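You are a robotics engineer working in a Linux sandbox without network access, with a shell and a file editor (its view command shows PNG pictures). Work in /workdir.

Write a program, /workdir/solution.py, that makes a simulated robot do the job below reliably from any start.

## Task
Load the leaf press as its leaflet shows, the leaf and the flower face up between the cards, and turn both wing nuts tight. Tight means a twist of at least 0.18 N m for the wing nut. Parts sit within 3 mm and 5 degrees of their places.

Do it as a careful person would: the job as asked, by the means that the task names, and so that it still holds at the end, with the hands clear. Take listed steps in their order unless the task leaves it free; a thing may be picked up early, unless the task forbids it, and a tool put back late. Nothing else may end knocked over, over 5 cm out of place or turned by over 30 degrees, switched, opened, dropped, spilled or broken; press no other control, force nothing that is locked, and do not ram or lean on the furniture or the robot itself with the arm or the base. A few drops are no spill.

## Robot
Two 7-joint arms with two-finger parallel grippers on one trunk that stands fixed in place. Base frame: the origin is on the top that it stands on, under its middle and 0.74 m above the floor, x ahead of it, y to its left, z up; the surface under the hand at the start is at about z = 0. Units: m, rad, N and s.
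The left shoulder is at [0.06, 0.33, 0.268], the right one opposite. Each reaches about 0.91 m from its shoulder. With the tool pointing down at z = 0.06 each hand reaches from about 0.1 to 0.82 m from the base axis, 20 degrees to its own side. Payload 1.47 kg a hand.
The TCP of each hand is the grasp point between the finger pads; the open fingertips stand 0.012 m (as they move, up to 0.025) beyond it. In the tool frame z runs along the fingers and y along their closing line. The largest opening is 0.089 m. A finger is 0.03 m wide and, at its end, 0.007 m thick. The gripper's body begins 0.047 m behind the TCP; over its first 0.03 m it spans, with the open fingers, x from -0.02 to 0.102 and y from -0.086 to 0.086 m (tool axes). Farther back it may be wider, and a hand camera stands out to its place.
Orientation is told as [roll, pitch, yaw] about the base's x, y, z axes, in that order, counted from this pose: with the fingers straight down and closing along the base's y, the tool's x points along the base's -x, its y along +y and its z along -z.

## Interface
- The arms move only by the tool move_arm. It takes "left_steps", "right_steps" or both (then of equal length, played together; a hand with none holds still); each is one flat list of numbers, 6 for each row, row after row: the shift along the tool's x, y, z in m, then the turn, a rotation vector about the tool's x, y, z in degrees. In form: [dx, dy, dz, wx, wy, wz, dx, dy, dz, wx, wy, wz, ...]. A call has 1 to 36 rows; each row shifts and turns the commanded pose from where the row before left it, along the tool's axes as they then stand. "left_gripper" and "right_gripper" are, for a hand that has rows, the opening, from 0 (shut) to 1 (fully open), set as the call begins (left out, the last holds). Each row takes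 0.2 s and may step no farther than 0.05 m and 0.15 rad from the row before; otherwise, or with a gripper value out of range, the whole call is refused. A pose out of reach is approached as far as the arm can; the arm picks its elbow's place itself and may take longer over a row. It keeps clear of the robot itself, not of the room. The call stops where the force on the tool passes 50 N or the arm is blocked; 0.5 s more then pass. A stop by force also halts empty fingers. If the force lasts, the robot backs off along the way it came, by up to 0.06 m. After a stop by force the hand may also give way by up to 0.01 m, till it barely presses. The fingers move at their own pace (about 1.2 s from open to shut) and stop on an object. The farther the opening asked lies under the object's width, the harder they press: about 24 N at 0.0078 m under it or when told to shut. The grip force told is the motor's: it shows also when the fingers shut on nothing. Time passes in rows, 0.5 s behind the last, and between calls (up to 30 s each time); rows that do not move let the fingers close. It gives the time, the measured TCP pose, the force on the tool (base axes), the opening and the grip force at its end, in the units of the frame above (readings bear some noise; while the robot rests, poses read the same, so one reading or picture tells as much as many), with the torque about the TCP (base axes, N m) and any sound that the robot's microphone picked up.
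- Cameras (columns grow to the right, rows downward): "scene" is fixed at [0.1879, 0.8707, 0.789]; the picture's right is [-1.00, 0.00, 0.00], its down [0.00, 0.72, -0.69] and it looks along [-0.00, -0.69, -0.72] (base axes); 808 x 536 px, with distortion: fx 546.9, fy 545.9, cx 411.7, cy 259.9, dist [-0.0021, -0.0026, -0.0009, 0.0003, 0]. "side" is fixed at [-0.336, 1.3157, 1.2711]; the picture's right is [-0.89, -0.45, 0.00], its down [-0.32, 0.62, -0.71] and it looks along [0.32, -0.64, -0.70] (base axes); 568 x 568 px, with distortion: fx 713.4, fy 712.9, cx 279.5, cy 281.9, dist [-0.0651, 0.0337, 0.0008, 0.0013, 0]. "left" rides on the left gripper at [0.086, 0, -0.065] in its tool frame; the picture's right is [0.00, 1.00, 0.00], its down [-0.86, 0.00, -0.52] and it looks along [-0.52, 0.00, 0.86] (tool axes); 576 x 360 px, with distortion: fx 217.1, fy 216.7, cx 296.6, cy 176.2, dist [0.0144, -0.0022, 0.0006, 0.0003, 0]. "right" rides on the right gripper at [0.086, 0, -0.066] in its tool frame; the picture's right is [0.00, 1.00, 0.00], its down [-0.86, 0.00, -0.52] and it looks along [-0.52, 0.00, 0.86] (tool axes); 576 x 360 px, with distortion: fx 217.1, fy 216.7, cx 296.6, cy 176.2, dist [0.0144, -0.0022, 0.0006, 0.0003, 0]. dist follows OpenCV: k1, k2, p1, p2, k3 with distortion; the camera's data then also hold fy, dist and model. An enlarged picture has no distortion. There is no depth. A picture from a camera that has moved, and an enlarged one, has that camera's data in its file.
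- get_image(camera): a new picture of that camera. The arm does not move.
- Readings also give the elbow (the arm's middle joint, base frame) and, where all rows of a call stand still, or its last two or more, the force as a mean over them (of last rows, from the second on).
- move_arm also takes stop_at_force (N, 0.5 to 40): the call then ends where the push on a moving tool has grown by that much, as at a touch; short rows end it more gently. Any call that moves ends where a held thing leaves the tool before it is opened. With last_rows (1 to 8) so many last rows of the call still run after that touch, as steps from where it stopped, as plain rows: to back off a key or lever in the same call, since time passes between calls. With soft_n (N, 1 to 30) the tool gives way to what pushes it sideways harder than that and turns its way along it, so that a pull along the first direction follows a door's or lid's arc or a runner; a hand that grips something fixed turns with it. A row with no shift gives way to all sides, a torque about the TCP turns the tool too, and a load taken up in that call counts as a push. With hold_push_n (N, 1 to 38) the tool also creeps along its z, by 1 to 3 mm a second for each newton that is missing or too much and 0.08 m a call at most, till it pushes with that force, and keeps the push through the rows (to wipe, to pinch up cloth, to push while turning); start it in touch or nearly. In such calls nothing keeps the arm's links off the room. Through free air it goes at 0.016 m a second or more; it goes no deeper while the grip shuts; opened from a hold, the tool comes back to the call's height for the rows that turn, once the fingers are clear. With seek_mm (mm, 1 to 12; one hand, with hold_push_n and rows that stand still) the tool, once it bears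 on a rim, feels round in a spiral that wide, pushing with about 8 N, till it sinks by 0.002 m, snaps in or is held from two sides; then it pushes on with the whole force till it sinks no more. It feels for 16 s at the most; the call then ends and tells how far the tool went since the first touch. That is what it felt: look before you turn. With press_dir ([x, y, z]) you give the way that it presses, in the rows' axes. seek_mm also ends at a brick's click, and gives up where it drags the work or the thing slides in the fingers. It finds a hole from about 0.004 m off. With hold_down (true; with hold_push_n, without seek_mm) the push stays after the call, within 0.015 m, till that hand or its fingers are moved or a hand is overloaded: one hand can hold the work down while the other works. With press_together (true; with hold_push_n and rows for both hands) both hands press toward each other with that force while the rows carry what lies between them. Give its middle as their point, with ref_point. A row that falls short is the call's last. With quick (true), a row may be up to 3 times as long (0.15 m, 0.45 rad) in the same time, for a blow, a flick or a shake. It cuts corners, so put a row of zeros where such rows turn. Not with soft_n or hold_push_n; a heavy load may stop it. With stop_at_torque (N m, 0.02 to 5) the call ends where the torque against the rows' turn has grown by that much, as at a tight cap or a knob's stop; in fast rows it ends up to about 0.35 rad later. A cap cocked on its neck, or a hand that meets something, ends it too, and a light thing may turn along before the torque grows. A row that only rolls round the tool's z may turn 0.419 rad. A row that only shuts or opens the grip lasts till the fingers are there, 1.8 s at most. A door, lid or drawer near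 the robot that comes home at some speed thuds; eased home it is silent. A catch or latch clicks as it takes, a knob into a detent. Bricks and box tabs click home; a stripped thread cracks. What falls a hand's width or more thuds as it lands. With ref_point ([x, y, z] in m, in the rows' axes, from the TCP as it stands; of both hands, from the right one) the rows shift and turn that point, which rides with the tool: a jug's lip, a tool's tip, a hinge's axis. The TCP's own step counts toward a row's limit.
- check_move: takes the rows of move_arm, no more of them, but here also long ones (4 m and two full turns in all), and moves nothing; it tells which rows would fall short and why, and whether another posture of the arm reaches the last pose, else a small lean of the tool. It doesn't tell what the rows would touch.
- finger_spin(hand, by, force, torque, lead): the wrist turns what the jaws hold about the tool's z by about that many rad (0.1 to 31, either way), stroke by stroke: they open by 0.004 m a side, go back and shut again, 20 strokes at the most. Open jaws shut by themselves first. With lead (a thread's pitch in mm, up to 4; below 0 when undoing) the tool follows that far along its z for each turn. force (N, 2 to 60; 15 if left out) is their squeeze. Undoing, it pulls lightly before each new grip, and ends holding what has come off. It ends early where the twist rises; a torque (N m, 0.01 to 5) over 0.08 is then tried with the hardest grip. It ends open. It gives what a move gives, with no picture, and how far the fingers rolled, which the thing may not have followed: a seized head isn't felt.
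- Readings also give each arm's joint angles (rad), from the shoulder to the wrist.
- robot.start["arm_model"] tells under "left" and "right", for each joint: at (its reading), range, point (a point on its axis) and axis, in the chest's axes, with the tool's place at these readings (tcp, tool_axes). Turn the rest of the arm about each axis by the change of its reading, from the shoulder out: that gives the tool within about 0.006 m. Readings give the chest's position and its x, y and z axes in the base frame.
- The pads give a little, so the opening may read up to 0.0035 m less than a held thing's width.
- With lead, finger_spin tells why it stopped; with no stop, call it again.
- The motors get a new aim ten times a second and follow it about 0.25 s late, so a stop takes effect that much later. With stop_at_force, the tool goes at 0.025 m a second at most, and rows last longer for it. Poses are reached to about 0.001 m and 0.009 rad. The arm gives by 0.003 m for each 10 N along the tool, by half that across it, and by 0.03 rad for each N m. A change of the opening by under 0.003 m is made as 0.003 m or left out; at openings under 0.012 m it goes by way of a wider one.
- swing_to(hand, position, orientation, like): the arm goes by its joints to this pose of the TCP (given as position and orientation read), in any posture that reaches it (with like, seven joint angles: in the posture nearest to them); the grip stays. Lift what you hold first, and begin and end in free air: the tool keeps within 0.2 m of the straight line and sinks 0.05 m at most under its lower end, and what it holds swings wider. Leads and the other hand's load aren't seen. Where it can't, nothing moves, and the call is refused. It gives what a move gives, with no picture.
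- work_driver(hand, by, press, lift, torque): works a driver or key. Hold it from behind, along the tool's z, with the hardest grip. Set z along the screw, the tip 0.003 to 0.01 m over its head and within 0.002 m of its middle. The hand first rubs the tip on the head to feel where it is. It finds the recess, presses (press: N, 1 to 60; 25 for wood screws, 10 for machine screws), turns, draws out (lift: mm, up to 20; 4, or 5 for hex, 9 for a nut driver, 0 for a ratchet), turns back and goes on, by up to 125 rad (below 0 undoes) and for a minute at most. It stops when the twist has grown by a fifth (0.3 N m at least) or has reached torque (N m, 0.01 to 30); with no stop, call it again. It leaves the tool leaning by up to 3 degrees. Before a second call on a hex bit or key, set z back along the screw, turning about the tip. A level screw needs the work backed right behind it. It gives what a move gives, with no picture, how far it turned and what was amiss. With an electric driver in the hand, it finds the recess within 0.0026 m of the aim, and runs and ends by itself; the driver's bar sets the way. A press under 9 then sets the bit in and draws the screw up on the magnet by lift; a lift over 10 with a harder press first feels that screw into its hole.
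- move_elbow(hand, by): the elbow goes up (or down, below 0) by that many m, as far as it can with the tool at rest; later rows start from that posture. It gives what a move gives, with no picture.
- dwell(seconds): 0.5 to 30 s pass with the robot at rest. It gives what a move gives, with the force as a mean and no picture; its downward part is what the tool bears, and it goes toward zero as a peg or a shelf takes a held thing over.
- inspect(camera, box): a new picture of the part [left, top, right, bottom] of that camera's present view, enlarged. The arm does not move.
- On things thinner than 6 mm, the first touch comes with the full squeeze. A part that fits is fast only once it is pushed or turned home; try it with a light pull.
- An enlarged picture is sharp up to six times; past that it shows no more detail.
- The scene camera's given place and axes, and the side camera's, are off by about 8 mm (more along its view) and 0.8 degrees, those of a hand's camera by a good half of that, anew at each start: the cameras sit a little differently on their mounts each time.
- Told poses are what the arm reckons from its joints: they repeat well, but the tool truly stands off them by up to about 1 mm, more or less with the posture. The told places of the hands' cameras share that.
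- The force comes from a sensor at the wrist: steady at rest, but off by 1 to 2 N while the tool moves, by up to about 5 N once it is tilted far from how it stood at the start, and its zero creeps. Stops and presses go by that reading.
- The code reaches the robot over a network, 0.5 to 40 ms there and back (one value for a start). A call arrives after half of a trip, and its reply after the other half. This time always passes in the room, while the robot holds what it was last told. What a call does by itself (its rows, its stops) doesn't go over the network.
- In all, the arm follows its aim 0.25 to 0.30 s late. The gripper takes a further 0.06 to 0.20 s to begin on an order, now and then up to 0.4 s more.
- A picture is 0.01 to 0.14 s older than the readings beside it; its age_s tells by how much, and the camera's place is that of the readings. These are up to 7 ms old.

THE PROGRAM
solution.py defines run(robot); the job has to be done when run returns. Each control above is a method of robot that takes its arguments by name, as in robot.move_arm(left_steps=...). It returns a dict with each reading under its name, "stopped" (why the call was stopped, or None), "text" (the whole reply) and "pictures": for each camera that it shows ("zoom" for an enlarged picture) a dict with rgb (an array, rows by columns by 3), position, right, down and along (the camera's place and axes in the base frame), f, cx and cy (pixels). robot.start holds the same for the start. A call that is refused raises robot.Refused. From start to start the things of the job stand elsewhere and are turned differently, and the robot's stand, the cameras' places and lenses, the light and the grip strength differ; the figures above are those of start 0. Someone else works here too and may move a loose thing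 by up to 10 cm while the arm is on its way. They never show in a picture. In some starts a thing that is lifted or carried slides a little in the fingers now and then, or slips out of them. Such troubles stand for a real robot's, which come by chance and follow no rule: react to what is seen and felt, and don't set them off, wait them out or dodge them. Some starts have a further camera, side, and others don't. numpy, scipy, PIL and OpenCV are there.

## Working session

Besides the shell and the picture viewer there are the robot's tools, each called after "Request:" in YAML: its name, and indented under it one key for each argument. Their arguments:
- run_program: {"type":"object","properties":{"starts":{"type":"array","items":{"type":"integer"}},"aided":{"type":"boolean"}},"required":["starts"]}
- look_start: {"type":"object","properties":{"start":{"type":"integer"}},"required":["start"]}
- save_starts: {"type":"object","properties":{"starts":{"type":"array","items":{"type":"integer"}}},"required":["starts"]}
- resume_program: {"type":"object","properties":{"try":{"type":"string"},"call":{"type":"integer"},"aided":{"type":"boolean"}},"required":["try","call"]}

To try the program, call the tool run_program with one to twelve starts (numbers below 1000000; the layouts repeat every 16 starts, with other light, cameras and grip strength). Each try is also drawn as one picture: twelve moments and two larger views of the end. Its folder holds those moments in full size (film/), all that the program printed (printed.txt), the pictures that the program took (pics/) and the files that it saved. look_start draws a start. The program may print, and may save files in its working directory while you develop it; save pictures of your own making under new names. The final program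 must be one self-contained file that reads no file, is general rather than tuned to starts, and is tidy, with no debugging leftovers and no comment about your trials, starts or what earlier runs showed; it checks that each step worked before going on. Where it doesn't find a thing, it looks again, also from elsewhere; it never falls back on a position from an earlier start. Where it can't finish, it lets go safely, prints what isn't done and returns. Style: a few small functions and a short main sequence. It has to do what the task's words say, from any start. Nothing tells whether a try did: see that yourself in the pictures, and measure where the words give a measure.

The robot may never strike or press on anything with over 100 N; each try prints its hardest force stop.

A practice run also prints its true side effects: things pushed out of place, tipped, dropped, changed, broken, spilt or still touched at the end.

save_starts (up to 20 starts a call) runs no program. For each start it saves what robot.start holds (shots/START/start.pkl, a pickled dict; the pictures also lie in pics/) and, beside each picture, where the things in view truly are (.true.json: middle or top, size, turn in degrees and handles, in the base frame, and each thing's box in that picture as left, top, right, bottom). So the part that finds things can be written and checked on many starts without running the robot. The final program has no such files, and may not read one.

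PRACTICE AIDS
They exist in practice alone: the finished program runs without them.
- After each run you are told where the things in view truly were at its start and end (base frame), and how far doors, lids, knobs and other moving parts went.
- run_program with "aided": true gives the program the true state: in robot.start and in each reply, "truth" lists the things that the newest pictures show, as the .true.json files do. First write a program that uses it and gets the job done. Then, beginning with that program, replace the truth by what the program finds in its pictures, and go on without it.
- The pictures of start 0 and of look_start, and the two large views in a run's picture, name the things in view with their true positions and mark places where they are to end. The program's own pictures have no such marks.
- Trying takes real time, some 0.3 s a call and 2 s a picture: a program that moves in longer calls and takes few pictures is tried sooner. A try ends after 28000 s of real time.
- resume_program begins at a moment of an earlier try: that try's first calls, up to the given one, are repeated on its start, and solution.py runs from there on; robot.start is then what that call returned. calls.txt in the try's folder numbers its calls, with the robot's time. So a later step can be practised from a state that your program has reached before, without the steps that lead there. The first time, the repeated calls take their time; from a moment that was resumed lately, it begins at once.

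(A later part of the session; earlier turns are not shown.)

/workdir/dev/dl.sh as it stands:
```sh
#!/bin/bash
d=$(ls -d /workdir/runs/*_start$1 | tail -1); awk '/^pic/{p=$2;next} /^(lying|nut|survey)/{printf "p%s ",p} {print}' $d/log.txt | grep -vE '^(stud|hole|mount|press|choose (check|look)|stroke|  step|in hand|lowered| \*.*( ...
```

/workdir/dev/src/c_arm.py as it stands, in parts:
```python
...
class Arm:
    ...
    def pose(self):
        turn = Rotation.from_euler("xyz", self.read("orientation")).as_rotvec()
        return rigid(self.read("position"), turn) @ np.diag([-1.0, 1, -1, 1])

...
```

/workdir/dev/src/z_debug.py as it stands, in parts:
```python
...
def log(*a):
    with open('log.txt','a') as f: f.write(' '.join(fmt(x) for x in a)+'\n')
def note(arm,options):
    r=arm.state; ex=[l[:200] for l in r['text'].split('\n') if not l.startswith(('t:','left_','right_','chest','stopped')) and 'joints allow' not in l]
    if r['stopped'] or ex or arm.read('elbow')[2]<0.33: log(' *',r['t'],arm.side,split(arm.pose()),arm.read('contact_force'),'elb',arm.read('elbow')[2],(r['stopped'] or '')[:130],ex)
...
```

Request:
run_program:
  starts: [72,75,70]
  aided: true

```text
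start 72: the program ran to its end; ended at 2946 s after 1537 calls; force stops 1, the hardest at 50 N; side effects: none; picture: runs/038_start72/film.png
truly, at the start (base frame, m): press base middle [0.202, -0.046, 0.027], turned 47.0 degrees; corrugated card middle [0.294, 0.209, 0.016], turned 1.0 degrees; leaf blotter middle [0.296, -0.36, 0.016], turned -2.0 degrees; corrugated card middle [0.292, 0.295, 0.016], turned 1.0 degrees; flower blotter middle [0.295, 0.123, 0.016], turned 1.0 degrees; corrugated card middle [0.299, -0.274, 0.016], turned -2.0 degrees; top board middle [0.448, 0.473, 0.006], turned -179.0 degrees; wing nut middle [0.337, -0.096, 0.007], turned -25.0 degrees; wing nut middle [0.423, -0.118, 0.007], turned 31.0 degrees; leaf press leaflet middle [0.567, 0.026, 0.133], turned -93.0 degrees; long slatted rest middle [0.293, 0.252, 0.007], turned -89.0 degrees; short slatted rest middle [0.297, -0.317, 0.007], turned -92.0 degrees; root brew flagon middle [0.377, -0.475, 0.068], turned -90.0 degrees; airlock bell middle [0.252, -0.425, 0.016], turned -90.0 degrees; yellow bung middle [0.262, -0.495, 0.014], turned -90.0 degrees
truly, at the end (base frame, m): press base middle [0.2, -0.044, 0.027], turned 48.0 degrees; corrugated card middle [0.294, 0.209, 0.016], turned 1.0 degrees; leaf blotter middle [0.2, -0.044, 0.018], turned 48.0 degrees; corrugated card middle [0.29, 0.096, 0.019], turned -55.0 degrees; flower blotter middle [0.295, 0.123, 0.016], turned 1.0 degrees; corrugated card middle [0.2, -0.044, 0.021], turned -132.0 degrees; top board middle [0.448, 0.473, 0.006], turned -179.0 degrees; wing nut middle [0.337, -0.096, 0.007], turned -25.0 degrees; wing nut middle [0.423, -0.118, 0.007], turned 31.0 degrees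; root brew flagon middle [0.377, -0.475, 0.068], turned -90.0 degrees; mesh screen middle [0.357, 0.733, 0.06], turned 0.0 degrees; mesh screen middle [0.357, 0.697, 0.06], turned 0.0 degrees; mesh screen middle [0.357, 0.769, 0.06], turned 0.0 degrees; mesh screen middle [0.357, 0.661, 0.06], turned 0.0 degrees; red airlock middle [0.417, -0.652, 0.051], turned -90.0 degrees; yellow airlock cap middle [0.417, -0.56, 0.006], turned -90.0 degrees
L1: the right arm stopped short: stopped in row 1 (right hand): the held thing left the tool; 
L1: the right arm stopped short: stopped in row 1 (right hand): the held thing left the tool; 
L1: the right arm stopped short: stopped in row 2 (right hand): the held thing left the tool; 
L1: the fingers did not close on the part
L1: the right arm stopped short: stopped in row 1 (right hand): the force on the tool passed i
L1: the left arm stopped short: stopped in row 1 (left hand): the held thing left the tool; th
L1: the right arm stopped short: stopped in row 1 (right hand): the held thing left the tool; 
L4: no flower was seen where it can be taken
L4: no flower was seen where it can be taken
L4: no flower was seen where it can be taken
L4: no flower was seen where it can be taken
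L4: no flower was seen where it can be taken
L4: no flower was seen where it can be taken
L4: no flower was seen where it can be taken
L4: no flower was seen where it can be taken
L4: no flower was seen where it can be taken
L4: no flower was seen where it can be taken
L4: no flower was seen where it can be taken
L4: no flower was seen where it can be taken
L4: no flower was seen where it can be taken
L4: no flower was seen where it can be taken
L4: no flower was seen where it can be taken
L4: no flower was seen where it can be taken
L4: no flower was seen where it can be taken
L4: no flower was seen where it can be taken
L4: no flower was seen where it can be taken
L4: no flower was seen where it can be taken
Not done: L4 and all after it.

start 75: the program ran to its end; ended at 1738 s after 1046 calls; force stops 0; side effects: none; picture: runs/038_start75/film.png
truly, at the start (base frame, m): press base middle [0.196, -0.077, 0.027], turned 111.0 degrees; corrugated card middle [0.224, 0.185, 0.016], turned -9.0 degrees; leaf blotter middle [0.25, -0.355, 0.016], turned 6.0 degrees; corrugated card middle [0.238, 0.27, 0.016], turned -9.0 degrees; flower blotter middle [0.21, 0.1, 0.016], turned -9.0 degrees; corrugated card middle [0.241, -0.27, 0.016], turned 6.0 degrees; top board middle [0.234, 0.372, 0.02], turned 175.0 degrees; wing nut middle [0.334, -0.087, 0.007], turned -50.0 degrees; wing nut middle [0.319, -0.144, 0.007], turned 7.0 degrees; leaf press leaflet middle [0.556, -0.135, 0.133], turned -85.0 degrees; short slatted rest middle [0.245, -0.312, 0.007], turned -84.0 degrees; long slatted rest middle [0.231, 0.227, 0.007], turned -99.0 degrees; root brew flagon middle [0.327, -0.525, 0.068], turned -90.0 degrees; airlock bell middle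 [0.202, -0.475, 0.016], turned -90.0 degrees
truly, at the end (base frame, m): press base middle [0.184, -0.08, 0.027], turned 116.0 degrees; corrugated card middle [0.185, -0.08, 0.018], turned -64.0 degrees; leaf blotter middle [0.185, -0.08, 0.021], turned -64.0 degrees; corrugated card middle [0.185, -0.08, 0.025], turned -64.0 degrees; flower blotter middle [0.185, -0.08, 0.028], turned -64.0 degrees; corrugated card middle [0.185, -0.08, 0.032], turned 115.0 degrees; top board middle [0.185, -0.08, 0.04], turned -64.0 degrees; wing nut middle [0.334, -0.087, 0.007], turned -50.0 degrees; wing nut middle [0.358, -0.13, 0.007], turned 25.0 degrees; short slatted rest middle [0.245, -0.312, 0.007], turned -84.0 degrees; red airlock middle [0.367, -0.702, 0.051], turned -90.0 degrees; airlock block middle [0.367, -0.74, 0.017], turned -90.0 degrees; long slatted rest middle [0.223, 0.249, 0.007], turned -105.0 degrees; root brew flagon middle [0.327, -0.525, 0.068], turned -90.0 degrees; yellow airlock cap middle [0.367, -0.61, 0.006], turned -90.0 degrees; leaf press leaflet middle [0.556, -0.135, 0.133], turned -85.0 degrees
L2: the fingers came down on something
L2: the fingers did not close on the part
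L6: the left arm stopped short: stopped in row 11 (left hand): the held thing left the tool; t
L6: the base's edges are not clear

start 70: the program ran to its end; ended at 1978 s after 1216 calls; force stops 0; side effects: none; picture: runs/038_start70/film.png
truly, at the start (base frame, m): press base middle [0.233, 0.06, 0.027], turned -174.0 degrees; corrugated card middle [0.32, 0.296, 0.016], turned -2.0 degrees; leaf blotter middle [0.225, -0.197, 0.016], turned 15.0 degrees; corrugated card middle [0.323, 0.382, 0.016], turned -2.0 degrees; flower blotter middle [0.317, 0.21, 0.016], turned -2.0 degrees; corrugated card middle [0.202, -0.114, 0.016], turned 15.0 degrees; top board middle [0.243, 0.52, 0.017], turned -64.0 degrees; wing nut middle [0.428, 0.102, 0.007], turned -52.0 degrees; wing nut middle [0.359, -0.034, 0.007], turned -18.0 degrees; leaf press leaflet middle [0.588, 0.156, 0.133], turned -99.0 degrees; long slatted rest middle [0.322, 0.339, 0.007], turned -92.0 degrees; mesh screen middle [0.357, 0.761, 0.06], turned 0.0 degrees; mesh screen middle [0.357, 0.797, 0.06], turned 0.0 degrees; mesh screen middle [0.357, 0.833, 0.06], turned 0.0 degrees; short slatted rest middle [0.213, -0.156, 0.007], turned -75.0 degrees; screen stand middle [0.357, 0.815, 0.018], turned -90.0 degrees
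truly, at the end (base frame, m): press base middle [0.232, 0.054, 0.027], turned -177.0 degrees; corrugated card middle [0.232, 0.054, 0.025], turned 3.0 degrees; corrugated card middle [0.232, 0.054, 0.032], turned 3.0 degrees; flower blotter middle [0.233, 0.054, 0.028], turned 3.0 degrees; corrugated card middle [0.232, 0.054, 0.018], turned 3.0 degrees; top board middle [0.232, 0.054, 0.04], turned -177.0 degrees; wing nut middle [0.52, 0.106, 0.006], turned -119.0 degrees; wing nut middle [0.362, -0.036, 0.007], turned -19.0 degrees; short slatted rest middle [0.213, -0.156, 0.007], turned -75.0 degrees; mesh screen middle [0.357, 0.761, 0.06], turned 0.0 degrees; mesh screen middle [0.357, 0.797, 0.06], turned 0.0 degrees; mesh screen middle [0.357, 0.833, 0.06], turned 0.0 degrees; long slatted rest middle [0.322, 0.339, 0.007], turned -92.0 degrees; mesh screen middle [0.357, 0.869, 0.06], turned 0.0 degrees; screen stand middle [0.357, 0.815, 0.018], turned -90.0 degrees; safe roof middle [0.172, 0.845, 0.017], turned -90.0 degrees
L2: the right arm stopped short: stopped in row 1 (right hand): the held thing left the tool; 
L2: the left arm stopped short: stopped in row 1 (left hand): the held thing left the tool; th
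L3: the fingers did not close on the part
```

```bash
cd /workdir; C=135 dev/dl.sh 72 | head -120
```

```text
 * 7.8 left [0.2894 0.5871 0.3485 0.8746 0.002 0.001 ] [-0.2 1 -0.1] elb 0.5539 [head pan, tilt: [0.105, 1.105]]
 * 9.5 left [0.2843 0.7206 0.351 0.9996 0.002 0. ] [0 -0.3 0.1] elb 0.565 [head pan, tilt: [0.105, 1.105]]
 * 10.6 left [ 0.2844 0.7199 0.3514 0.9986 0.002 -0. ] [0 -0.1 0] elb 0.565 [head pan, tilt: [0.105, 1.105]]
 * 18.4 right [ 0.2896 -0.5723 0.3433 -0.7456 0.002 0.002 ] [0.1 0.2 -0.1] elb 0.5391 [head pan, tilt: [0.105, 1.105]]
 * 20.1 right [ 0.2841 -0.7206 0.3501 -0.9986 0.002 0.002 ] [0 -0.1 0] elb 0.563 [head pan, tilt: [0.105, 1.105]]
 * 23 right [ 0.2844 -0.7204 0.3498 -0.9966 0.004 0.003 ] [0 0 0.2] elb 0.565 [head pan, tilt: [0.105, 1.105]]
 * 28.4 left [ 0.3607 0.0492 0.3102 0.0013 -0.003 -0.168 ] [-0.4 -0.3 0] elb 0.5201 [head pan, tilt: [0.105, 1.105]]
 * 31.5 left [ 0.3596 0.0503 0.3099 0.0012 -0.004 -0.174 ] [0.1 0.2 0.5] elb 0.562 [head pan, tilt: [0.105, 1.105]]
 * 32.3 left [ 0.3596 0.0503 0.31 0.0012 -0.004 -0.174 ] [0.1 0 0.1] elb 0.562 [head pan, tilt: [0.105, 1.105]]
 * 35.5 left [ 0.3609 0.2999 0.3092 -0.0014 0.002 -0.168 ] [0.3 0.4 0.2] elb 0.501 [head pan, tilt: [0.105, 1.105]]
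 * 38 left [ 0.3606 0.2999 0.3104 -0. -0.005 -0.17 ] [0 -0.2 0.2] elb 0.5161 [head pan, tilt: [0.105, 1.105]]
 * 38.7 left [ 0.3606 0.2999 0.3103 0.0002 -0.003 -0.17 ] [-0.1 -0.1 0.2] elb 0.5161 [head pan, tilt: [0.105, 1.105]]
 * 42.1 left [ 0.3608 0.5507 0.3098 -0. -0.005 -0.168 ] [-0.2 -0.1 -0.1] elb 0.5331 [head pan, tilt: [0.105, 1.105]]
 * 44.9 left [ 0.3594 0.5499 0.3098 -0.0008 -0.002 -0.168 ] [0.1 -0.1 -0.1] elb 0.553 [head pan, tilt: [0.105, 1.105]]
 * 45.7 left [ 0.3595 0.5499 0.3098 -0.0008 -0.002 -0.168 ] [0 -0.1 -0.1] elb 0.553 [head pan, tilt: [0.105, 1.105]]
 * 49.6 left [ 0.2842 0.7199 0.3495 0.9996 -0.006 0.004 ] [0 0.2 -0.1] elb 0.565 [head pan, tilt: [0.105, 1.105]]
 * 50.7 left [ 0.2842 0.7199 0.3494 0.9986 -0.006 0.002 ] [0 0.1 0.1] elb 0.565 [head pan, tilt: [0.105, 1.105]]
 * 56.2 right [ 0.36 -0.0497 0.3133 -0.0048 0.0089 -0.168 ] [0.3 0 -0.1] elb 0.4847 [head pan, tilt: [0.105, 1.105]]
 * 59.6 right [ 0.3608 -0.0497 0.311 -0.004 0.0069 -0.168 ] [0.3 0 -0.2] elb 0.5621 [head pan, tilt: [0.105, 1.105]]
 * 60.4 right [ 0.3606 -0.0496 0.3099 -0.004 0.0069 -0.168 ] [0.4 0 0.1] elb 0.5621 [head pan, tilt: [0.105, 1.105]]
 * 63.7 right [ 0.3599 -0.3008 0.3086 -0.0014 0.002 -0.168 ] [0.5 0.1 -0.2] elb 0.5002 [head pan, tilt: [0.105, 1.105]]
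 * 66.3 right [ 0.3597 -0.3003 0.3099 -0.0034 0.002 -0.171 ] [0.3 0 0] elb 0.5149 [head pan, tilt: [0.105, 1.105]]
 * 67 right [ 0.3597 -0.3003 0.3098 -0.0034 0.002 -0.171 ] [0.5 -0.2 -0.1] elb 0.5149 [head pan, tilt: [0.105, 1.105]]
 * 70.2 right [ 0.3598 -0.5501 0.3103 -0.0034 0.002 -0.167 ] [-0.1 0.1 -0.2] elb 0.533 [head pan, tilt: [0.105, 1.105]]
 * 73 right [ 0.3601 -0.5509 0.3104 -0.0006 0. -0.169 ] [0.3 0.1 -0.2] elb 0.5531 [head pan, tilt: [0.105, 1.105]]
 * 73.7 right [ 0.3601 -0.5509 0.3104 -0.0006 0. -0.169 ] [0.3 0 -0.1] elb 0.5531 [head pan, tilt: [0.105, 1.105]]
 * 80.1 right [ 0.2842 -0.7208 0.3502 -1.0036 0.002 0.004 ] [0 -0.1 0.1] elb 0.5649 [head pan, tilt: [0.105, 1.105]]
 * 81.2 right [ 0.2843 -0.7199 0.3499 -1.0036 -0. 0.002 ] [0 0.2 -0.1] elb 0.565 [head pan, tilt: [0.105, 1.105]]
 * 89 left [ 0.2897 0.2195 0.1584 -3.0176 -0.002 -0.004 ] [0.1 0.5 0.1] elb 0.525 [head pan, tilt: [0.105, 1.105]]
 * 90.1 left [0.292 0.2068 0.1504 3.1396 0.005 0.002 ] [-0.7 0.2 0] elb 0.5312 [head pan, tilt: [0.105, 1.105]]
 * 91.4 left [0.2922 0.208 0.0989 3.1396 0.003 0.003 ] [0.2 0.2 -0.2] elb 0.548 [head pan, tilt: [0.105, 1.105]]
 * 92.6 left [0.3016 0.2079 0.1789 3.1396 0.005 0.003 ] [-0.3 0.2 -0.5] elb 0.5301 [head pan, tilt: [0.105, 1.105]]
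 * 93.7 left [0.3016 0.2077 0.1785 3.1396 0.003 0.003 ] [-0.2 0.4 -0.3] elb 0.53 [head pan, tilt: [0.105, 1.105]]
 * 97.5 left [ 0.293 0.2677 0.1492 -1.5756 0. -0.004 ] [0 0.2 -0.2] elb 0.513 [head pan, tilt: [0.105, 1.105]]
 * 98.7 left [ 0.2931 0.268 0.148 -1.5776 0. -0.003 ] [-0.1 0.2 0] elb 0.513 [head pan, tilt: [0.105, 1.105]]
 * 102.6 left [ 0.2927 0.207 0.1502 -0.0016 -0.002 0.002 ] [0.1 0.1 0.1] elb 0.5 [head pan, tilt: [0.105, 1.105]]
 * 105.6 left [ 0.2916 0.2072 0.0987 -0.0016 0.005 -0. ] [0.1 -0.1 -0.2] elb 0.5482 [head pan, tilt: [0.105, 1.105]]
 * 106.7 left [ 0.2828 0.2072 0.1784 -0.0016 0.005 -0.002 ] [0.1 0 -0.1] elb 0.519 [head pan, tilt: [0.105, 1.105]]
 * 107.9 left [ 0.2828 0.2073 0.1784 -0.0016 0.005 0.002 ] [0.2 0 -0.2] elb 0.5191 [head pan, tilt: [0.105, 1.105]]
 * 111.7 left [ 0.2931 0.1476 0.1495 1.5676 0.005 -0.005 ] [-0.2 0.5 0] elb 0.541 [head pan, tilt: [0.105, 1.105]]
 * 114 left [ 0.2926 0.1487 0.148 1.5746 0.003 -0.005 ] [-0.2 0.4 0] elb 0.55 [head pan, tilt: [0.105, 1.105]]
 * 123.6 left [ 0.2843 0.7208 0.3494 1.0016 -0.004 0.003 ] [-0.5 -0.1 -0.2] elb 0.4988 [head pan, tilt: [0.105, 1.105]]
 * 127.4 left [ 0.2853 0.7196 0.3501 1.0026 0.002 -0.004 ] [-0.1 0.2 0] elb 0.5649 [head pan, tilt: [0.105, 1.105]]
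 * 134.4 right [ 0.2946 0.2698 0.15 -1.5766 -0.003 -0.001 ] [0.4 0.2 -0.2] elb 0.3809 [head pan, tilt: [0.105, 1.105]]
 * 139.8 right [ 0.2923 0.2696 0.1481 -1.5686 -0.002 0. ] [0.2 0.1 0.2] elb 0.4621 [head pan, tilt: [0.105, 1.105]]
 * 143.3 right [ 0.2923 0.2096 0.1501 -0.0004 -0. -0.003 ] [0.1 -0.2 0.1] elb 0.5069 [head pan, tilt: [0.105, 1.105]]
 * 144.7 right [ 0.2922 0.2097 0.0978 -0.0016 0. -0.004 ] [0.9 0 0.2] elb 0.4939 [head pan, tilt: [0.105, 1.105]]
 * 145.8 right [ 0.2817 0.2102 0.1776 -0.0006 -0. -0.004 ] [0.3 0 -0.3] elb 0.5141 [head pan, tilt: [0.105, 1.105]]
 * 147 right [ 0.282 0.2105 0.1781 -0.0016 0. -0.004 ] [0.3 0.1 0.1] elb 0.5141 [head pan, tilt: [0.105, 1.105]]
 * 150.8 right [ 0.2922 0.1494 0.1498 1.5726 0. -0.002 ] [0.2 -0.1 -0.1] elb 0.5341 [head pan, tilt: [0.105, 1.105]]
 * 151.9 right [ 0.2924 0.1498 0.1475 1.5706 -0. -0.002 ] [0 -0.1 0] elb 0.5329 [head pan, tilt: [0.105, 1.105]]
 * 155.9 right [ 0.2923 0.2102 0.1492 3.1396 -0. -0.001 ] [0.2 -0.3 0.3] elb 0.502 [head pan, tilt: [0.105, 1.105]]
 * 158.3 right [ 0.2918 0.2095 0.0972 3.1416 -0.004 -0.003 ] [0.2 0 -0.3] elb 0.4939 [head pan, tilt: [0.105, 1.105]]
 * 159.5 right [ 0.3021 0.2092 0.1775 3.1416 -0.004 -0.003 ] [0 -0.2 0.1] elb 0.5091 [head pan, tilt: [0.105, 1.105]]
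 * 160.7 right [ 0.3024 0.2095 0.1776 3.1416 -0.004 -0.003 ] [0.1 0 0] elb 0.5091 [head pan, tilt: [0.105, 1.105]]
p17 survey card 0.92(297,-275,176) card 0.91(292,209,0) card 0.91(292,294,0) leaf 0.95(295,-360,-3) flower 0.95(295,122,0) nut 0.00(334
DONE finding the parts 127.4 160.7
DONE making room 127.4 160.7
choose take layer 1 right 0.009076 [ 0.2975 -0.2753 0.032 -0.0524 -0. 0. ]
action load_slab
 * 172.3 right [ 0.1999 -0.0474 0.1486 0.8376 0.002 0. ] [0.5 0.2 0] elb 0.557 [head pan, tilt: [0.105, 1.105]]
 * 173.5 right [ 0.1992 -0.0471 0.1296 0.8396 0.004 0.002 ] [0.3 0.2 0] elb 0.5601 [head pan, tilt: [0.105, 1.105]]
 * 174.2 right [ 0.1993 -0.047 0.1297 0.8396 0.004 0.002 ] [0.2 0.3 0] elb 0.56 [head pan, tilt: [0.105, 1.105]]
 * 177.6 right [ 0.298 -0.2757 0.1484 -0.0526 0.003 0.003 ] [0 0.2 0.2] elb 0.5141 [head pan, tilt: [0.105, 1.105]]
 * 178.7 right [ 0.2977 -0.2753 0.1418 -0.0506 0. 0.003 ] [0.1 0 0.3] elb 0.5161 [head pan, tilt: [0.105, 1.105]]
 * 179.5 right [ 0.2978 -0.2753 0.1419 -0.0506 0. 0.003 ] [0.3 -0.3 0.3] elb 0.5161 [head pan, tilt: [0.105, 1.105]]
 * 180.8 right [ 0.3009 -0.2152 0.1417 -0.0506 0. 0.003 ] [0.6 0 0.3] elb 0.536 [head pan, tilt: [0.105, 1.105]]
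p21 lying card 1 [ 0.2986 -0.2745 0.018 ] 178.2 [ 0.1994 -0.0785] err(-0 -1 0) tilt 0
 * 182.3 right [ 0.3 -0.2749 0.1428 -0.0276 0.002 0.009 ] [0.2 0.2 0.1] elb 0.518 [head pan, tilt: [0.105, 1.105]]
 * 183.5 right [ 0.3001 -0.2749 0.1427 -0.0276 -0. 0.009 ] [0.1 0.2 0] elb 0.518 [head pan, tilt: [0.105, 1.105]]
 * 184.8 right [ 0.2986 -0.2748 0.1029 -0.0276 -0. 0.009 ] [0.2 0.1 0.3] elb 0.5329 [head pan, tilt: [0.105, 1.105]]
 * 187.2 right [ 0.2992 -0.2747 0.0675 -0.0276 0. 0.01 ] [0.4 0 0.1] elb 0.55 [head pan, tilt: [0.105, 1.105]]
 * 188.3 right [ 0.2993 -0.2746 0.0678 -0.0276 -0. 0.009 ] [0.4 0.1 0.1] elb 0.55 [head pan, tilt: [0.105, 1.105]]
 * 194.3 right [ 0.2986 -0.2739 0.0271 -0.0276 0. 0.01 ] [0.1 -0.1 0.3] elb 0.5629 [head pan, tilt: [0.105, 1.105]]
 * 195.4 right [ 0.2989 -0.2744 0.0319 -0.0276 -0. 0.009 ] [0.4 0 0.4] elb 0.562 [head pan, tilt: [0.105, 1.105]]
 * 197.1 right [ 0.299 -0.2744 0.032 -0.0276 -0. 0.009 ] [0.4 -0.2 0.5] elb 0.562 [head pan, tilt: [0.105, 1.105]]
 * 197.9 right [ 0.299 -0.2744 0.032 -0.0276 -0. 0.009 ] [0.4 -0.2 0.3] elb 0.562 [head pan, tilt: [0.105, 1.105]]
took 0.0559 0.056 16 0 0.004657 [0.4 -0.2 0.3]
 * 199.2 right [ 0.2984 -0.2745 0.0784 -0.0276 0.002 0.005 ] [0.4 -0.1 -0.1] elb 0.5439 [head pan, tilt: [0.105, 1.105]]
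 * 202 right [ 0.2599 -0.0459 0.0866 0.8326 -0.001 0.004 ] [0.2 0.1 0] elb 0.5659 [head pan, tilt: [0.105, 1.105]]
 * 202.9 right [ 0.2005 -0.0463 0.0859 0.8296 0.002 0.005 ] [-0.4 0.2 0.2] elb 0.5649 [head pan, tilt: [0.105, 1.105]]
DROPPED 202.9 [ 0.2005 -0.0463 0.0859 0.8296 0.002 0.005 ]
MISHAP L1 test drop
 * 204.3 right [ 0.2011 -0.0466 0.1505 0.8286 0.004 0.007 ] [0.2 -0.3 -0.1] elb 0.5569 [head pan, tilt: [0.105, 1.105]]
 * 205.8 right [ 0.2904 -0.0463 0.1499 0.8286 0.004 0.007 ] [0 -0.1 0.4] elb 0.565 [head pan, tilt: [0.105, 1.105]]
 * 212.4 right [ 0.2869 -0.7196 0.3486 -0.9966 0.002 0.004 ] [0.6 0 0.4] elb 0.5131 [head pan, tilt: [0.105, 1.105]]
 * 216.1 right [ 0.285 -0.719 0.35 -1.0016 -0. -0.003 ] [0.2 0.1 -0.1] elb 0.565 [head pan, tilt: [0.105, 1.105]]
 * 222.7 left [ 0.4 0.1396 0.3075 0.0003 0.0069 -0.213 ] [-0.3 0.7 0.4] elb 0.498 [head pan, tilt: [0.105, 1.105]]
 * 225.9 left [ 0.3998 0.1402 0.3103 -0.0005 -0.001 -0.223 ] [-0.1 0 0.3] elb 0.5542 [head pan, tilt: [0.105, 1.105]]
 * 226.6 left [ 0.3998 0.1402 0.3103 -0.0005 -0.001 -0.223 ] [0.2 0.2 0.3] elb 0.5542 [head pan, tilt: [0.105, 1.105]]
 * 230.1 left [ 0.4009 0.3911 0.309 -0.0001 -0.0049 -0.22 ] [0.2 0.1 0.2] elb 0.5159 [head pan, tilt: [0.105, 1.105]]
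 * 232.7 left [ 0.3997 0.3897 0.3103 -0.0018 -0.002 -0.224 ] [0 0.1 0.2] elb 0.5339 [head pan, tilt: [0.105, 1.105]]
 * 233.5 left [ 0.3998 0.3897 0.3103 -0.0018 -0.002 -0.224 ] [0 0.3 0.1] elb 0.5339 [head pan, tilt: [0.105, 1.105]]
 * 238.8 left [ 0.3997 0.6405 0.3098 -0.002 -0.0039 -0.222 ] [0 0.1 -0.3] elb 0.5631 [head pan, tilt: [0.105, 1.105]]
 * 241.4 left [ 0.4004 0.6404 0.3106 -0.0017 -0.001 -0.217 ] [-0.1 0.2 0.3] elb 0.5661 [head pan, tilt: [0.105, 1.105]]
 * 242.2 left [ 0.4003 0.6404 0.3107 -0.0017 -0.001 -0.217 ] [-0.2 0.3 0.5] elb 0.5661 [head pan, tilt: [0.105, 1.105]]
 * 250.7 left [0.2868 0.5875 0.3518 0.9996 0.002 0.003 ] [-0.1 0.3 -0.1] elb 0.5538 [head pan, tilt: [0.105, 1.105]]
 * 252.1 left [0.2843 0.7201 0.3497 0.9996 0.002 0.005 ] [-0.2 0.4 -0.2] elb 0.5649 [head pan, tilt: [0.105, 1.105]]
 * 254 left [0.2849 0.7201 0.3494 0.9996 0.002 0.003 ] [0 0.3 0] elb 0.5649 [head pan, tilt: [0.105, 1.105]]
 * 260.4 right [ 0.4025 0.0391 0.3091 -0.002 -0.0039 -0.215 ] [0.2 0.2 -0.6] elb 0.4719 [head pan, tilt: [0.105, 1.105]]
 * 264.2 right [ 0.4002 0.0396 0.31 -0.0016 0. -0.224 ] [0.5 0.1 -0.5] elb 0.5631 [head pan, tilt: [0.105, 1.105]]
 * 265.6 right [ 0.4002 0.0396 0.31 -0.0016 0. -0.224 ] [0.4 -0.1 -0.4] elb 0.5631 [head pan, tilt: [0.105, 1.105]]
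 * 269.5 right [ 0.4003 -0.2104 0.3105 -0.0018 -0.002 -0.22 ] [0.1 0.1 -0.8] elb 0.5361 [head pan, tilt: [0.105, 1.105]]
 * 270.7 right [ 0.4003 -0.21 0.3107 -0.0018 -0.002 -0.223 ] [0.3 0.1 -0.5] elb 0.5361 [head pan, tilt: [0.105, 1.105]]
 * 271.4 right [ 0.4004 -0.21 0.3107 -0.0018 -0.002 -0.223 ] [0.1 0 -0.5] elb 0.5361 [head pan, tilt: [0.105, 1.105]]
 * 274.8 right [ 0.3999 -0.4604 0.3109 -0.0014 0.002 -0.222 ] [0.5 0.3 -0.4] elb 0.475 [head pan, tilt: [0.105, 1.105]]
 * 277.9 right [ 0.3997 -0.46 0.3105 -0.0078 0.0069 -0.22 ] [0.2 0.1 -0.6] elb 0.544 [head pan, tilt: [0.105, 1.105]]
 * 278.7 right [ 0.3997 -0.46 0.3105 -0.0058 0.0069 -0.22 ] [0.1 0 -0.6] elb 0.544 [head pan, tilt: [0.105, 1.105]]
p27 survey card 0.90(292,294,0) card 0.90(292,210,0) card 0.78(262,-50,48) leaf 0.95(295,-362,-3) flower 0.95(295,122,0) nut 0.00(334,-
 * 290 right [ 0.2635 -0.0491 0.1512 0.8356 -0.002 -0.005 ] [-0.1 0.1 0.1] elb 0.546 [head pan, tilt: [0.105, 1.105]]
 * 292.9 right [ 0.2629 -0.0506 0.1443 0.8356 -0.002 0.003 ] [0.2 0 0] elb 0.563 [head pan, tilt: [0.105, 1.105]]
 * 293.6 right [ 0.2629 -0.0506 0.1443 0.8356 -0.002 0.003 ] [0 0 0] elb 0.563 [head pan, tilt: [0.105, 1.105]]
 * 295 right [ 0.218 -0.0105 0.1452 0.8356 -0.002 0.005 ] [0.3 -0.3 0.3] elb 0.5651 [head pan, tilt: [0.105, 1.105]]
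p29 lying card 0.9107 [ 0.2592 -0.0518 0.0169] 47.34 [ 0.2069 25.5774] err(-0 -0 1) tilt 26
choose take layer 1 right 0.01897 [ 0.2513 -0.0649 0.0275 0.8268 0.3064 -0.0037]
action restage
choose shift the card right 0.02337 [ 0.2513 -0.0649 0.0275 0.8268 0.3064 -0.0037]
grasp -0.015 8.021
 * 300.4 right [ 0.2758 -0.0878 0.1498 0.8294 0.305 -0.0051] [-0.1 -0.1 0.2] elb 0.5599 [head pan, tilt: [0.105, 1.105]]
 * 301.6 right [ 0.2752 -0.088 0.1325 0.8284 0.307 -0.0051] [-0.1 -0.3 0.4] elb 0.562 [head pan, tilt: [0.105, 1.105]]
```

```bash
cd /workdir; sed -i "s/'chest','stopped'))/'chest','stopped','head pan'))/" dev/src/z_debug.py; cat > dev/dl.sh <<'E'
#!/bin/bash
d=$(ls -d /workdir/runs/*_start$1 | tail -1); sed -E 's/\[head pan, tilt: \[[-0-9., ]*\]\]/[]/' $d/log.txt | awk '/^pic/{p=$2;next} /^(lying|nut|survey)/{printf "p%s ",p} {print}' | grep -vE '^(stud|hole|mount|press|choose (check|look)|stroke|  step|in hand|lowered|action|DROPPED| \*.*(as much as was asked|elb [0-9.]+  \[\]))' | sed -E 's/ +/ /g; s/stopped short: stopped in row [0-9]+ \([a-z]+ hand\)//; s/; the commanded pose.*//; s/(survey).*/\1/; s/([0-9]\.[0-9]{3})[0-9]+/\1/g' | cut -c1-${C:-130}
E
dev/dl.sh 72 | sed -n 8,100p
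```

```text
p27 survey
p29 lying card 0.910 [ 0.259 -0.051 0.016] 47.34 [ 0.206 25.577] err(-0 -0 1) tilt 26
choose take layer 1 right 0.018 [ 0.251 -0.064 0.027 0.826 0.306 -0.003]
choose shift the card right 0.023 [ 0.251 -0.064 0.027 0.826 0.306 -0.003]
grasp -0.015 8.021
p31 lying card 0.923 [ 0.259 -0.052 0.015] 47.34 [ 0.017 25.560] err(-0 -1 0) tilt 26
 * 320.3 right [ 0.252 -0.065 0.034 0.828 0.293 0. ] [-1.2 -4 9.9] elb 0.562 stopped in row 1 (right hand): the held thing left th
MISHAP L1 the right arm : the held thing left the tool
p37 survey
p39 lying card 1 [ 0.261 -0.053 0.014] 47 [ 0.182 23.166] err(-1 -0 -1) tilt 23
choose take layer 1 left 0.039 [ 0.253 -0.066 0.024 -2.320 -0.264 0.003]
choose shift the card right 0.045 [ 0.253 -0.066 0.024 0.820 0.264 -0.003]
grasp -0.015 8.021
p41 lying card 0.880 [ 0.263 -0.052 0.016] 47.34 [-0.319 23.809] err(0 1 1) tilt 23
 * 470.3 right [ 0.255 -0.064 0.033 0.824 0.264 0.005] [-6.5 -0.8 12.9] elb 0.562 stopped in row 1 (right hand): the held thing le
MISHAP L1 the right arm : the held thing left the tool
 * 471.7 right [ 0.255 -0.065 0.034 0.827 0.271 0.004 ] [-0.2 -0.1 1.2] elb 0.561 stopped in row 2 (right hand): the held thing le
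MISHAP L1 the right arm : the held thing left the tool
p47 survey
p49 lying card 0.973 [ 0.263 -0.054 0.014] 47.51 [ 0.022 22.115] err(-1 0 1) tilt 22
choose take layer 1 right 0.022 [ 0.257 -0.069 0.028 0.829 0.386 -0.000]
choose shift the card right 0.027 [ 0.257 -0.069 0.028 0.829 0.386 -0.000]
grasp -0.015 7.017e-15
p51 lying card 0.913 [ 0.263 -0.054 0.014] 47.46 [ 0.150 21.723] err(-1 0 0) tilt 22
took 0.050 0.056 2.5 0.008 0.004 [1.6 -2 4.3]
MISHAP L1 the fingers did not close on the part
p57 survey
p59 lying card 0.991 [ 0.261 -0.053 0.014] 47.28 [ 0.120 23.162] err(-0 -0 -0) tilt 23
choose take layer 1 right 0.036 [ 0.252 -0.065 0.025 0.825 0.264 -0.002]
choose shift the card right 0.043 [ 0.263 -0.054 0.025 0.825 0.264 -0.002]
grasp 0 8.021
p61 lying card 0.888 [ 0.261 -0.052 0.014] 47.63 [-0.066 22.846] err(-1 -0 0) tilt 23
 * 732.1 right [ 0.264 -0.053 0.034 0.829 0.249 -0.005] [-1.3 1.1 4.5] elb 0.559 stopped in row 1 (right hand): the force on the t
MISHAP L1 the right arm : the force on the tool passed its limit at 50 N (the readings are from after the stop)
 * 733.9 right [ 0.262 -0.056 0.148 0.828 0.255 -0.004 ] [0.3 -0.1 0] elb 0.562 [head pan, tilt: [0.105, 1.105] stops so far: 1, t
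 * 735 right [ 0.289 -0.055 0.148 0.828 0.255 -0.004 ] [-0.1 -0.3 0.2] elb 0.564 [head pan, tilt: [0.105, 1.105] stops so far: 1, 
 * 742.1 right [ 0.282 -0.720 0.346 -0.998 0.007 -0. ] [-0.1 0.3 0] elb 0.544 [head pan, tilt: [0.105, 1.105] stops so far: 1, the
 * 745.6 right [ 0.284 -0.72 0.350 -0.999 0.007 0.005 ] [-0.1 0 -0.1] elb 0.565 [head pan, tilt: [0.105, 1.105] stops so far: 1, t
 * 752.4 left [ 0.311 -0.019 0.309 0.003 0.002 -0.163 ] [0.4 0.5 0] elb 0.465 [head pan, tilt: [0.105, 1.105] stops so far: 1, the
 * 756 left [ 0.310 -0.019 0.309 0.003 -0. -0.169 ] [0.5 0.4 0] elb 0.565 [head pan, tilt: [0.105, 1.105] stops so far: 1, the har
 * 756.8 left [ 0.310 -0.019 0.309 0.003 -0. -0.169 ] [0.6 0.4 -0.1] elb 0.565 [head pan, tilt: [0.105, 1.105] stops so far: 1, th
 * 759.7 left [ 0.309 0.230 0.311 0.001 0.004 -0.171 ] [0.5 0.3 -0.1] elb 0.486 [head pan, tilt: [0.105, 1.105] stops so far: 1, t
 * 760.8 left [ 0.309 0.230 0.310 0.002 0.005 -0.171 ] [0.7 0.3 0] elb 0.487 [head pan, tilt: [0.105, 1.105] stops so far: 1, the 
 * 761.6 left [ 0.309 0.230 0.310 0.002 0.005 -0.171 ] [0.5 0.2 -0.1] elb 0.487 [head pan, tilt: [0.105, 1.105] stops so far: 1, t
 * 765.5 left [ 0.309 0.479 0.310 0.002 0.005 -0.171 ] [0.4 0.3 0.4] elb 0.403 [head pan, tilt: [0.105, 1.105] stops so far: 1, th
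 * 769.7 left [ 0.309 0.479 0.309 0.006 -0.002 -0.178 ] [0.3 0.2 0] elb 0.511 [head pan, tilt: [0.105, 1.105] stops so far: 1, the
 * 770.4 left [ 0.309 0.479 0.309 0.006 -0.002 -0.178 ] [0.3 0.3 0.1] elb 0.511 [head pan, tilt: [0.105, 1.105] stops so far: 1, t
 * 778.1 left [ 0.283 0.719 0.348 1.005 -0.007 0.002 ] [0.6 0.6 -0.3] elb 0.565 [head pan, tilt: [0.105, 1.105] stops so far: 1, t
 * 779.3 left [ 0.284 0.719 0.348 1.005 -0.007 0. ] [0.6 0.5 -0.1] elb 0.564 [head pan, tilt: [0.105, 1.105] stops so far: 1, the 
 * 784.8 right [ 0.309 -0.119 0.312 0.004 0.006 -0.166 ] [0 0.2 -0.2] elb 0.457 [head pan, tilt: [0.105, 1.105] stops so far: 1, t
 * 788.1 right [ 0.309 -0.120 0.310 -0.003 -0.002 -0.168 ] [0.1 0.1 -0.4] elb 0.535 [head pan, tilt: [0.105, 1.105] stops so far: 
 * 789.7 right [ 0.309 -0.120 0.310 -0.003 -0.002 -0.168 ] [0.2 0.1 -0.4] elb 0.535 [head pan, tilt: [0.105, 1.105] stops so far: 
 * 792.4 right [ 0.31 -0.371 0.310 -0.002 0.004 -0.169 ] [0.2 0 0.1] elb 0.436 [head pan, tilt: [0.105, 1.105] stops so far: 1, th
 * 795.2 right [ 0.309 -0.370 0.310 -0.000 0.003 -0.169 ] [0.2 0.1 -0.3] elb 0.481 [head pan, tilt: [0.105, 1.105] stops so far: 1
 * 796 right [ 0.309 -0.370 0.310 -0.000 0.003 -0.169 ] [0.4 0.1 -0.5] elb 0.481 [head pan, tilt: [0.105, 1.105] stops so far: 1, 
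 * 799.9 right [ 0.309 -0.620 0.309 -0.000 0.003 -0.169 ] [0.4 0 -0.3] elb 0.543 [head pan, tilt: [0.105, 1.105] stops so far: 1, 
 * 802.6 right [ 0.309 -0.620 0.310 0.001 -0.003 -0.17 ] [0.3 0.4 -0.2] elb 0.556 [head pan, tilt: [0.105, 1.105] stops so far: 1,
 * 803.4 right [ 0.309 -0.620 0.310 0.001 -0.003 -0.17 ] [0.3 0.4 -0.3] elb 0.556 [head pan, tilt: [0.105, 1.105] stops so far: 1,
p67 survey
 * 817.9 right [ 0.285 -0.719 0.350 -0.996 0. -0.002 ] [0 0.3 0] elb 0.565 [head pan, tilt: [0.105, 1.105] stops so far: 1, the ha
 * 819 right [ 0.285 -0.719 0.350 -0.996 0. -0.002 ] [-0.1 0.2 0.1] elb 0.565 [head pan, tilt: [0.105, 1.105] stops so far: 1, the
 * 826.8 left [ 0.292 0.002 0.197 -1.535 0.001 -0.003 ] [0.3 0.5 -0.1] elb 0.544 [head pan, tilt: [0.105, 1.105] stops so far: 1, 
 * 828.7 left [ 0.266 -0.053 0.150 -2.298 0.002 -0.005 ] [0.3 0.5 0] elb 0.561 [head pan, tilt: [0.105, 1.105] stops so far: 1, th
 * 832.1 left [ 0.265 -0.052 0.144 -2.305 0.002 0.003 ] [0.4 0.5 -0.1] elb 0.561 [head pan, tilt: [0.105, 1.105] stops so far: 1, 
 * 832.9 left [ 0.265 -0.052 0.144 -2.305 0.002 0.003 ] [0.4 0.5 -0.1] elb 0.561 [head pan, tilt: [0.105, 1.105] stops so far: 1, 
 * 834.2 left [ 0.220 -0.012 0.144 -2.305 0.002 0.003 ] [1 0.6 -0.1] elb 0.564 [head pan, tilt: [0.105, 1.105] stops so far: 1, th
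p69 lying card 1 [ 0.262 -0.054 0.013] 47.21 [ 0.141 21.647 ] err(-1 -1 -0) tilt 22
choose take layer 1 left 0.039 [ 0.254 -0.066 0.024 0.824 0.237 -0.002]
choose shift the card left 0.045 [ 0.254 -0.066 0.024 -2.317 -0.237 0.002]
grasp -0.015 -8.021
 * 839 left [ 0.273 -0.084 0.148 -2.315 -0.237 0.005 ] [0.9 0.3 -0.1] elb 0.539 [head pan, tilt: [0.105, 1.105] stops so far: 1, t
 * 840.1 left [ 0.273 -0.084 0.131 -2.316 -0.239 0.007] [0.7 0.6 -0.3] elb 0.536 [head pan, tilt: [0.105, 1.105] stops so far: 1, 
 * 840.9 left [ 0.273 -0.084 0.131 -2.315 -0.239 0.007] [0.3 0.4 -0.3] elb 0.536 [head pan, tilt: [0.105, 1.105] stops so far: 1, 
 * 842.2 left [ 0.230 -0.044 0.131 -2.315 -0.237 0.007] [0.7 0.4 -0.3] elb 0.554 [head pan, tilt: [0.105, 1.105] stops so far: 1, 
p71 lying card 0.995 [ 0.262 -0.053 0.014] 47.2 [-0.168 21.667] err(-1 -0 0) tilt 22
 * 843.7 left [ 0.273 -0.083 0.131 -2.315 -0.239 0.007] [0.6 0.6 -0.4] elb 0.536 [head pan, tilt: [0.105, 1.105] stops so far: 1, 
 * 844.9 left [ 0.273 -0.083 0.131 -2.315 -0.239 0.007] [0.6 0.7 -0.2] elb 0.536 [head pan, tilt: [0.105, 1.105] stops so far: 1, 
 * 846.2 left [ 0.266 -0.076 0.093 -2.317 -0.237 -0.002 ] [0.7 0.4 -0.1] elb 0.532 [head pan, tilt: [0.105, 1.105] stops so far: 1
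 * 848.6 left [ 0.260 -0.071 0.059 -2.317 -0.239 0. ] [0.8 0.4 -0.3] elb 0.524 [head pan, tilt: [0.105, 1.105] stops so far: 1, th
 * 849.7 left [ 0.260 -0.072 0.059 -2.317 -0.237 -0.002 ] [0.6 0.5 -0.3] elb 0.524 [head pan, tilt: [0.105, 1.105] stops so far: 1
 * 856.6 left [ 0.255 -0.067 0.028 -2.317 -0.241 0. ] [0.3 1 1.6] elb 0.517 [head pan, tilt: [0.105, 1.105] stops so far: 1, the h
 * 859.1 left [ 0.255 -0.067 0.033 -2.317 -0.235 -0.002 ] [0.8 0 0.3] elb 0.52 stopped in row 1 (left hand): the held thing left t
MISHAP L1 the left arm : the held thing left the tool
 * 860.8 left [ 0.255 -0.067 0.15 -2.316 -0.232 -0.003 ] [0.9 0.4 0] elb 0.547 [head pan, tilt: [0.105, 1.105] stops so far: 1, th
 * 862.2 left [ 0.290 -0.067 0.149 -2.316 -0.232 -0.003 ] [0.8 0.4 -0.4] elb 0.542 [head pan, tilt: [0.105, 1.105] stops so far: 1
 * 867.5 left [ 0.360 0.049 0.310 -0.001 0.002 -0.173 ] [0.7 0.4 -0.1] elb 0.558 [head pan, tilt: [0.105, 1.105] stops so far: 1, 
 * 870 left [ 0.360 0.050 0.310 -0.001 -0. -0.168 ] [0.5 0.3 0.1] elb 0.562 [head pan, tilt: [0.105, 1.105] stops so far: 1, the h
 * 871.3 left [ 0.360 0.050 0.310 -0.001 -0. -0.168 ] [0.5 0.1 0.1] elb 0.562 [head pan, tilt: [0.105, 1.105] stops so far: 1, the
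 * 874.5 left [ 0.360 0.301 0.309 -0.001 -0.002 -0.166 ] [0.6 0.7 0.3] elb 0.496 [head pan, tilt: [0.105, 1.105] stops so far: 1, 
 * 877.1 left [ 0.360 0.299 0.310 -0.003 0.001 -0.168 ] [0.6 0.4 0.1] elb 0.515 [head pan, tilt: [0.105, 1.105] stops so far: 1, t
 * 877.8 left [ 0.360 0.299 0.310 -0.001 0.001 -0.168 ] [0.7 0.2 0.1] elb 0.515 [head pan, tilt: [0.105, 1.105] stops so far: 1, t
 * 882 left [ 0.360 0.550 0.309 -0.001 -0.006 -0.17 ] [0.7 0.1 -0.1] elb 0.538 [head pan, tilt: [0.105, 1.105] stops so far: 1, th
 * 884.7 left [ 0.359 0.550 0.310 -0.003 0.002 -0.171 ] [0.6 0.3 0.2] elb 0.552 [head pan, tilt: [0.105, 1.105] stops so far: 1, t
```

```bash
cd /workdir; sed -i "s/'stopped','head pan'))/'stopped','head pan','stops so far'))/" dev/src/z_debug.py; cat > dev/dl.sh <<'E'
#!/bin/bash
d=$(ls -d /workdir/runs/*_start$1 | tail -1); awk '/^pic/{p=$2;next} /^(lying|nut|survey)/{printf "p%s ",p} {print}' $d/log.txt | grep -vE '^(stud|hole|mount|press|choose (check|look|shift)|stroke|  step|in hand|lowered|action|DROPPED| \*)' | sed -E 's/ +/ /g; s/stopped short: stopped in row [0-9]+ \([a-z]+ hand\)//; s/; the commanded pose.*//; s/(survey).*/\1/; s/([0-9]\.[0-9]{3})[0-9]+/\1/g' | cut -c1-${C:-120}
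E
dev/dl.sh 72 | sed -n '38,95p'; grep -n -B4 'held thing' runs/038_start72/log.txt | grep -E 'asked|held' | head -8 | cut -c1-130
```

```text
p71 lying card 0.995 [ 0.262 -0.053 0.014] 47.2 [-0.168 21.667] err(-1 -0 0) tilt 22
MISHAP L1 the left arm : the held thing left the tool
p77 survey
p79 lying card 0.977 [ 0.265 -0.056 0.013] 47.86 [-0.001 20.129] err(0 -0 1) tilt 20
choose take layer 1 right 0.026 [ 0.249 -0.082 0.027 0.835 0.351 0. ]
grasp -0.015 7.017e-15
p81 lying card 0.918 [ 0.265 -0.056 0.013] 47.77 [ 0.214 19.776 ] err(0 -0 1) tilt 20
MISHAP L1 the right arm : the held thing left the tool
p87 survey
p89 lying card 0.977 [ 0.261 -0.053 0.014 ] 47.56 [ 0.024 22.326] err(-0 -1 0) tilt 22
choose take layer 1 left 0.037 [ 0.242 -0.077 0.024 -2.311 -0.249 0.000]
grasp -0.015 8.021
p91 lying card 0.927 [ 0.262 -0.052 0.015] 47.55 [-0.002 22.961] err(1 0 1) tilt 22
took 0.055 0.056 16.5 0.007 0.004 [1.4 0.5 3.3]
check card 0.607 [-0.755 1.134 1.320]
DONE L1 1115 1054
choose take layer 2 right 0.010 [ 0.295 -0.362 0.032 -0.052 -0. 0. ]
p97 lying leaf 1 [ 0.295 -0.360 0.017] -1.769 [-0.045 -0.200] err(-1 -0 0) tilt 0
took 0.055 0.056 16.7 0 0.004 [0.3 0.4 0]
MISHAP L2 test drop
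p103 survey
p105 lying leaf 1 [ 0.290 -0.251 0.020] 0.744 [-0.287 -0.125] err(0 0 -1) tilt 0
choose take layer 2 right 0.004 [ 0.290 -0.251 0.035 0.013 -0.002 0.005 ]
p109 lying leaf 0.901 [ 0.290 -0.251 0.022] 0.781 [-0.039 -0.076] err(0 0 1) tilt 0
took 0.055 0.056 16 0.004 0.004 [1.1 0.7 2.3]
check leaf 1 [-0.025 -0.210 -1.750]
DONE L2 1216 1310
choose take layer 3 left 0.012 [ 0.292 0.294 0.032 0. -0. 0. ]
p116 lying card 0.995 [0.292 0.294 0.017] 0.635 [0.083 0.069] err(1 -0 -0) tilt 0
took 0.055 0.056 16.1 0 0.004 [0.2 0.3 0.6]
MISHAP L3 test drop
p122 survey
check leaf 1 [ 0.007 0.224 -6.571]
choose take layer 3 right 0.004 [ 0.297 -0.275 0.032 -0.052 -0. 0. ]
p128 lying card 1 [ 0.298 -0.274 0.018] 177.6 [-0.066 -0.016] err(-0 0 0) tilt 0
took 0.055 0.056 16.3 0 0.004 [-0.2 1 -0.3]
check card 0.866 [-0.042 0.249 -2.209]
DONE L3 1402 1488
MISHAP L4 no flower was seen where it can be taken
p137 survey
MISHAP L4 no flower was seen where it can be taken
p143 survey
MISHAP L4 no flower was seen where it can be taken
p149 survey
MISHAP L4 no flower was seen where it can be taken
p155 survey
MISHAP L4 no flower was seen where it can be taken
p161 survey
MISHAP L4 no flower was seen where it can be taken
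p167 survey
MISHAP L4 no flower was seen where it can be taken
p173 survey
MISHAP L4 no flower was seen where it can be taken
p179 survey
MISHAP L4 no flower was seen where it can be taken
p185 survey
MISHAP L4 no flower was seen where it can be taken
p191 survey
166- * 316.6 right [ 0.2522 -0.0657  0.0302  0.8268  0.307   0.0051] [0.2 0 0.9] elb 0.561 stopped in row 23 (right hand): the for
168: * 320.3 right [ 0.2529 -0.0652  0.0347  0.8286  0.293   0.    ] [-1.2 -4 9.9] elb 0.562 stopped in row 1 (right hand): the he
169:MISHAP L1 the right arm stopped short: stopped in row 1 (right hand): the held thing left the tool; the commanded pose is now 
231- * 465.5 right [ 0.2552 -0.0652  0.0287  0.8249  0.274   0.0051] [-0.3 0.9 1.7] elb 0.56 stopped in row 25 (right hand): the f
234: * 470.3 right [ 0.255  -0.0644  0.0338  0.8249  0.264   0.0051] [-6.5 -0.8 12.9] elb 0.562 stopped in row 1 (right hand): the
235:MISHAP L1 the right arm stopped short: stopped in row 1 (right hand): the held thing left the tool; the commanded pose is now 
236: * 471.7 right [ 0.2554 -0.0659  0.0344  0.827   0.271   0.004 ] [-0.2 -0.1 1.2] elb 0.5618 stopped in row 2 (right hand): the
237:MISHAP L1 the right arm stopped short: stopped in row 2 (right hand): the held thing left the tool; the commanded pose is now 
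```

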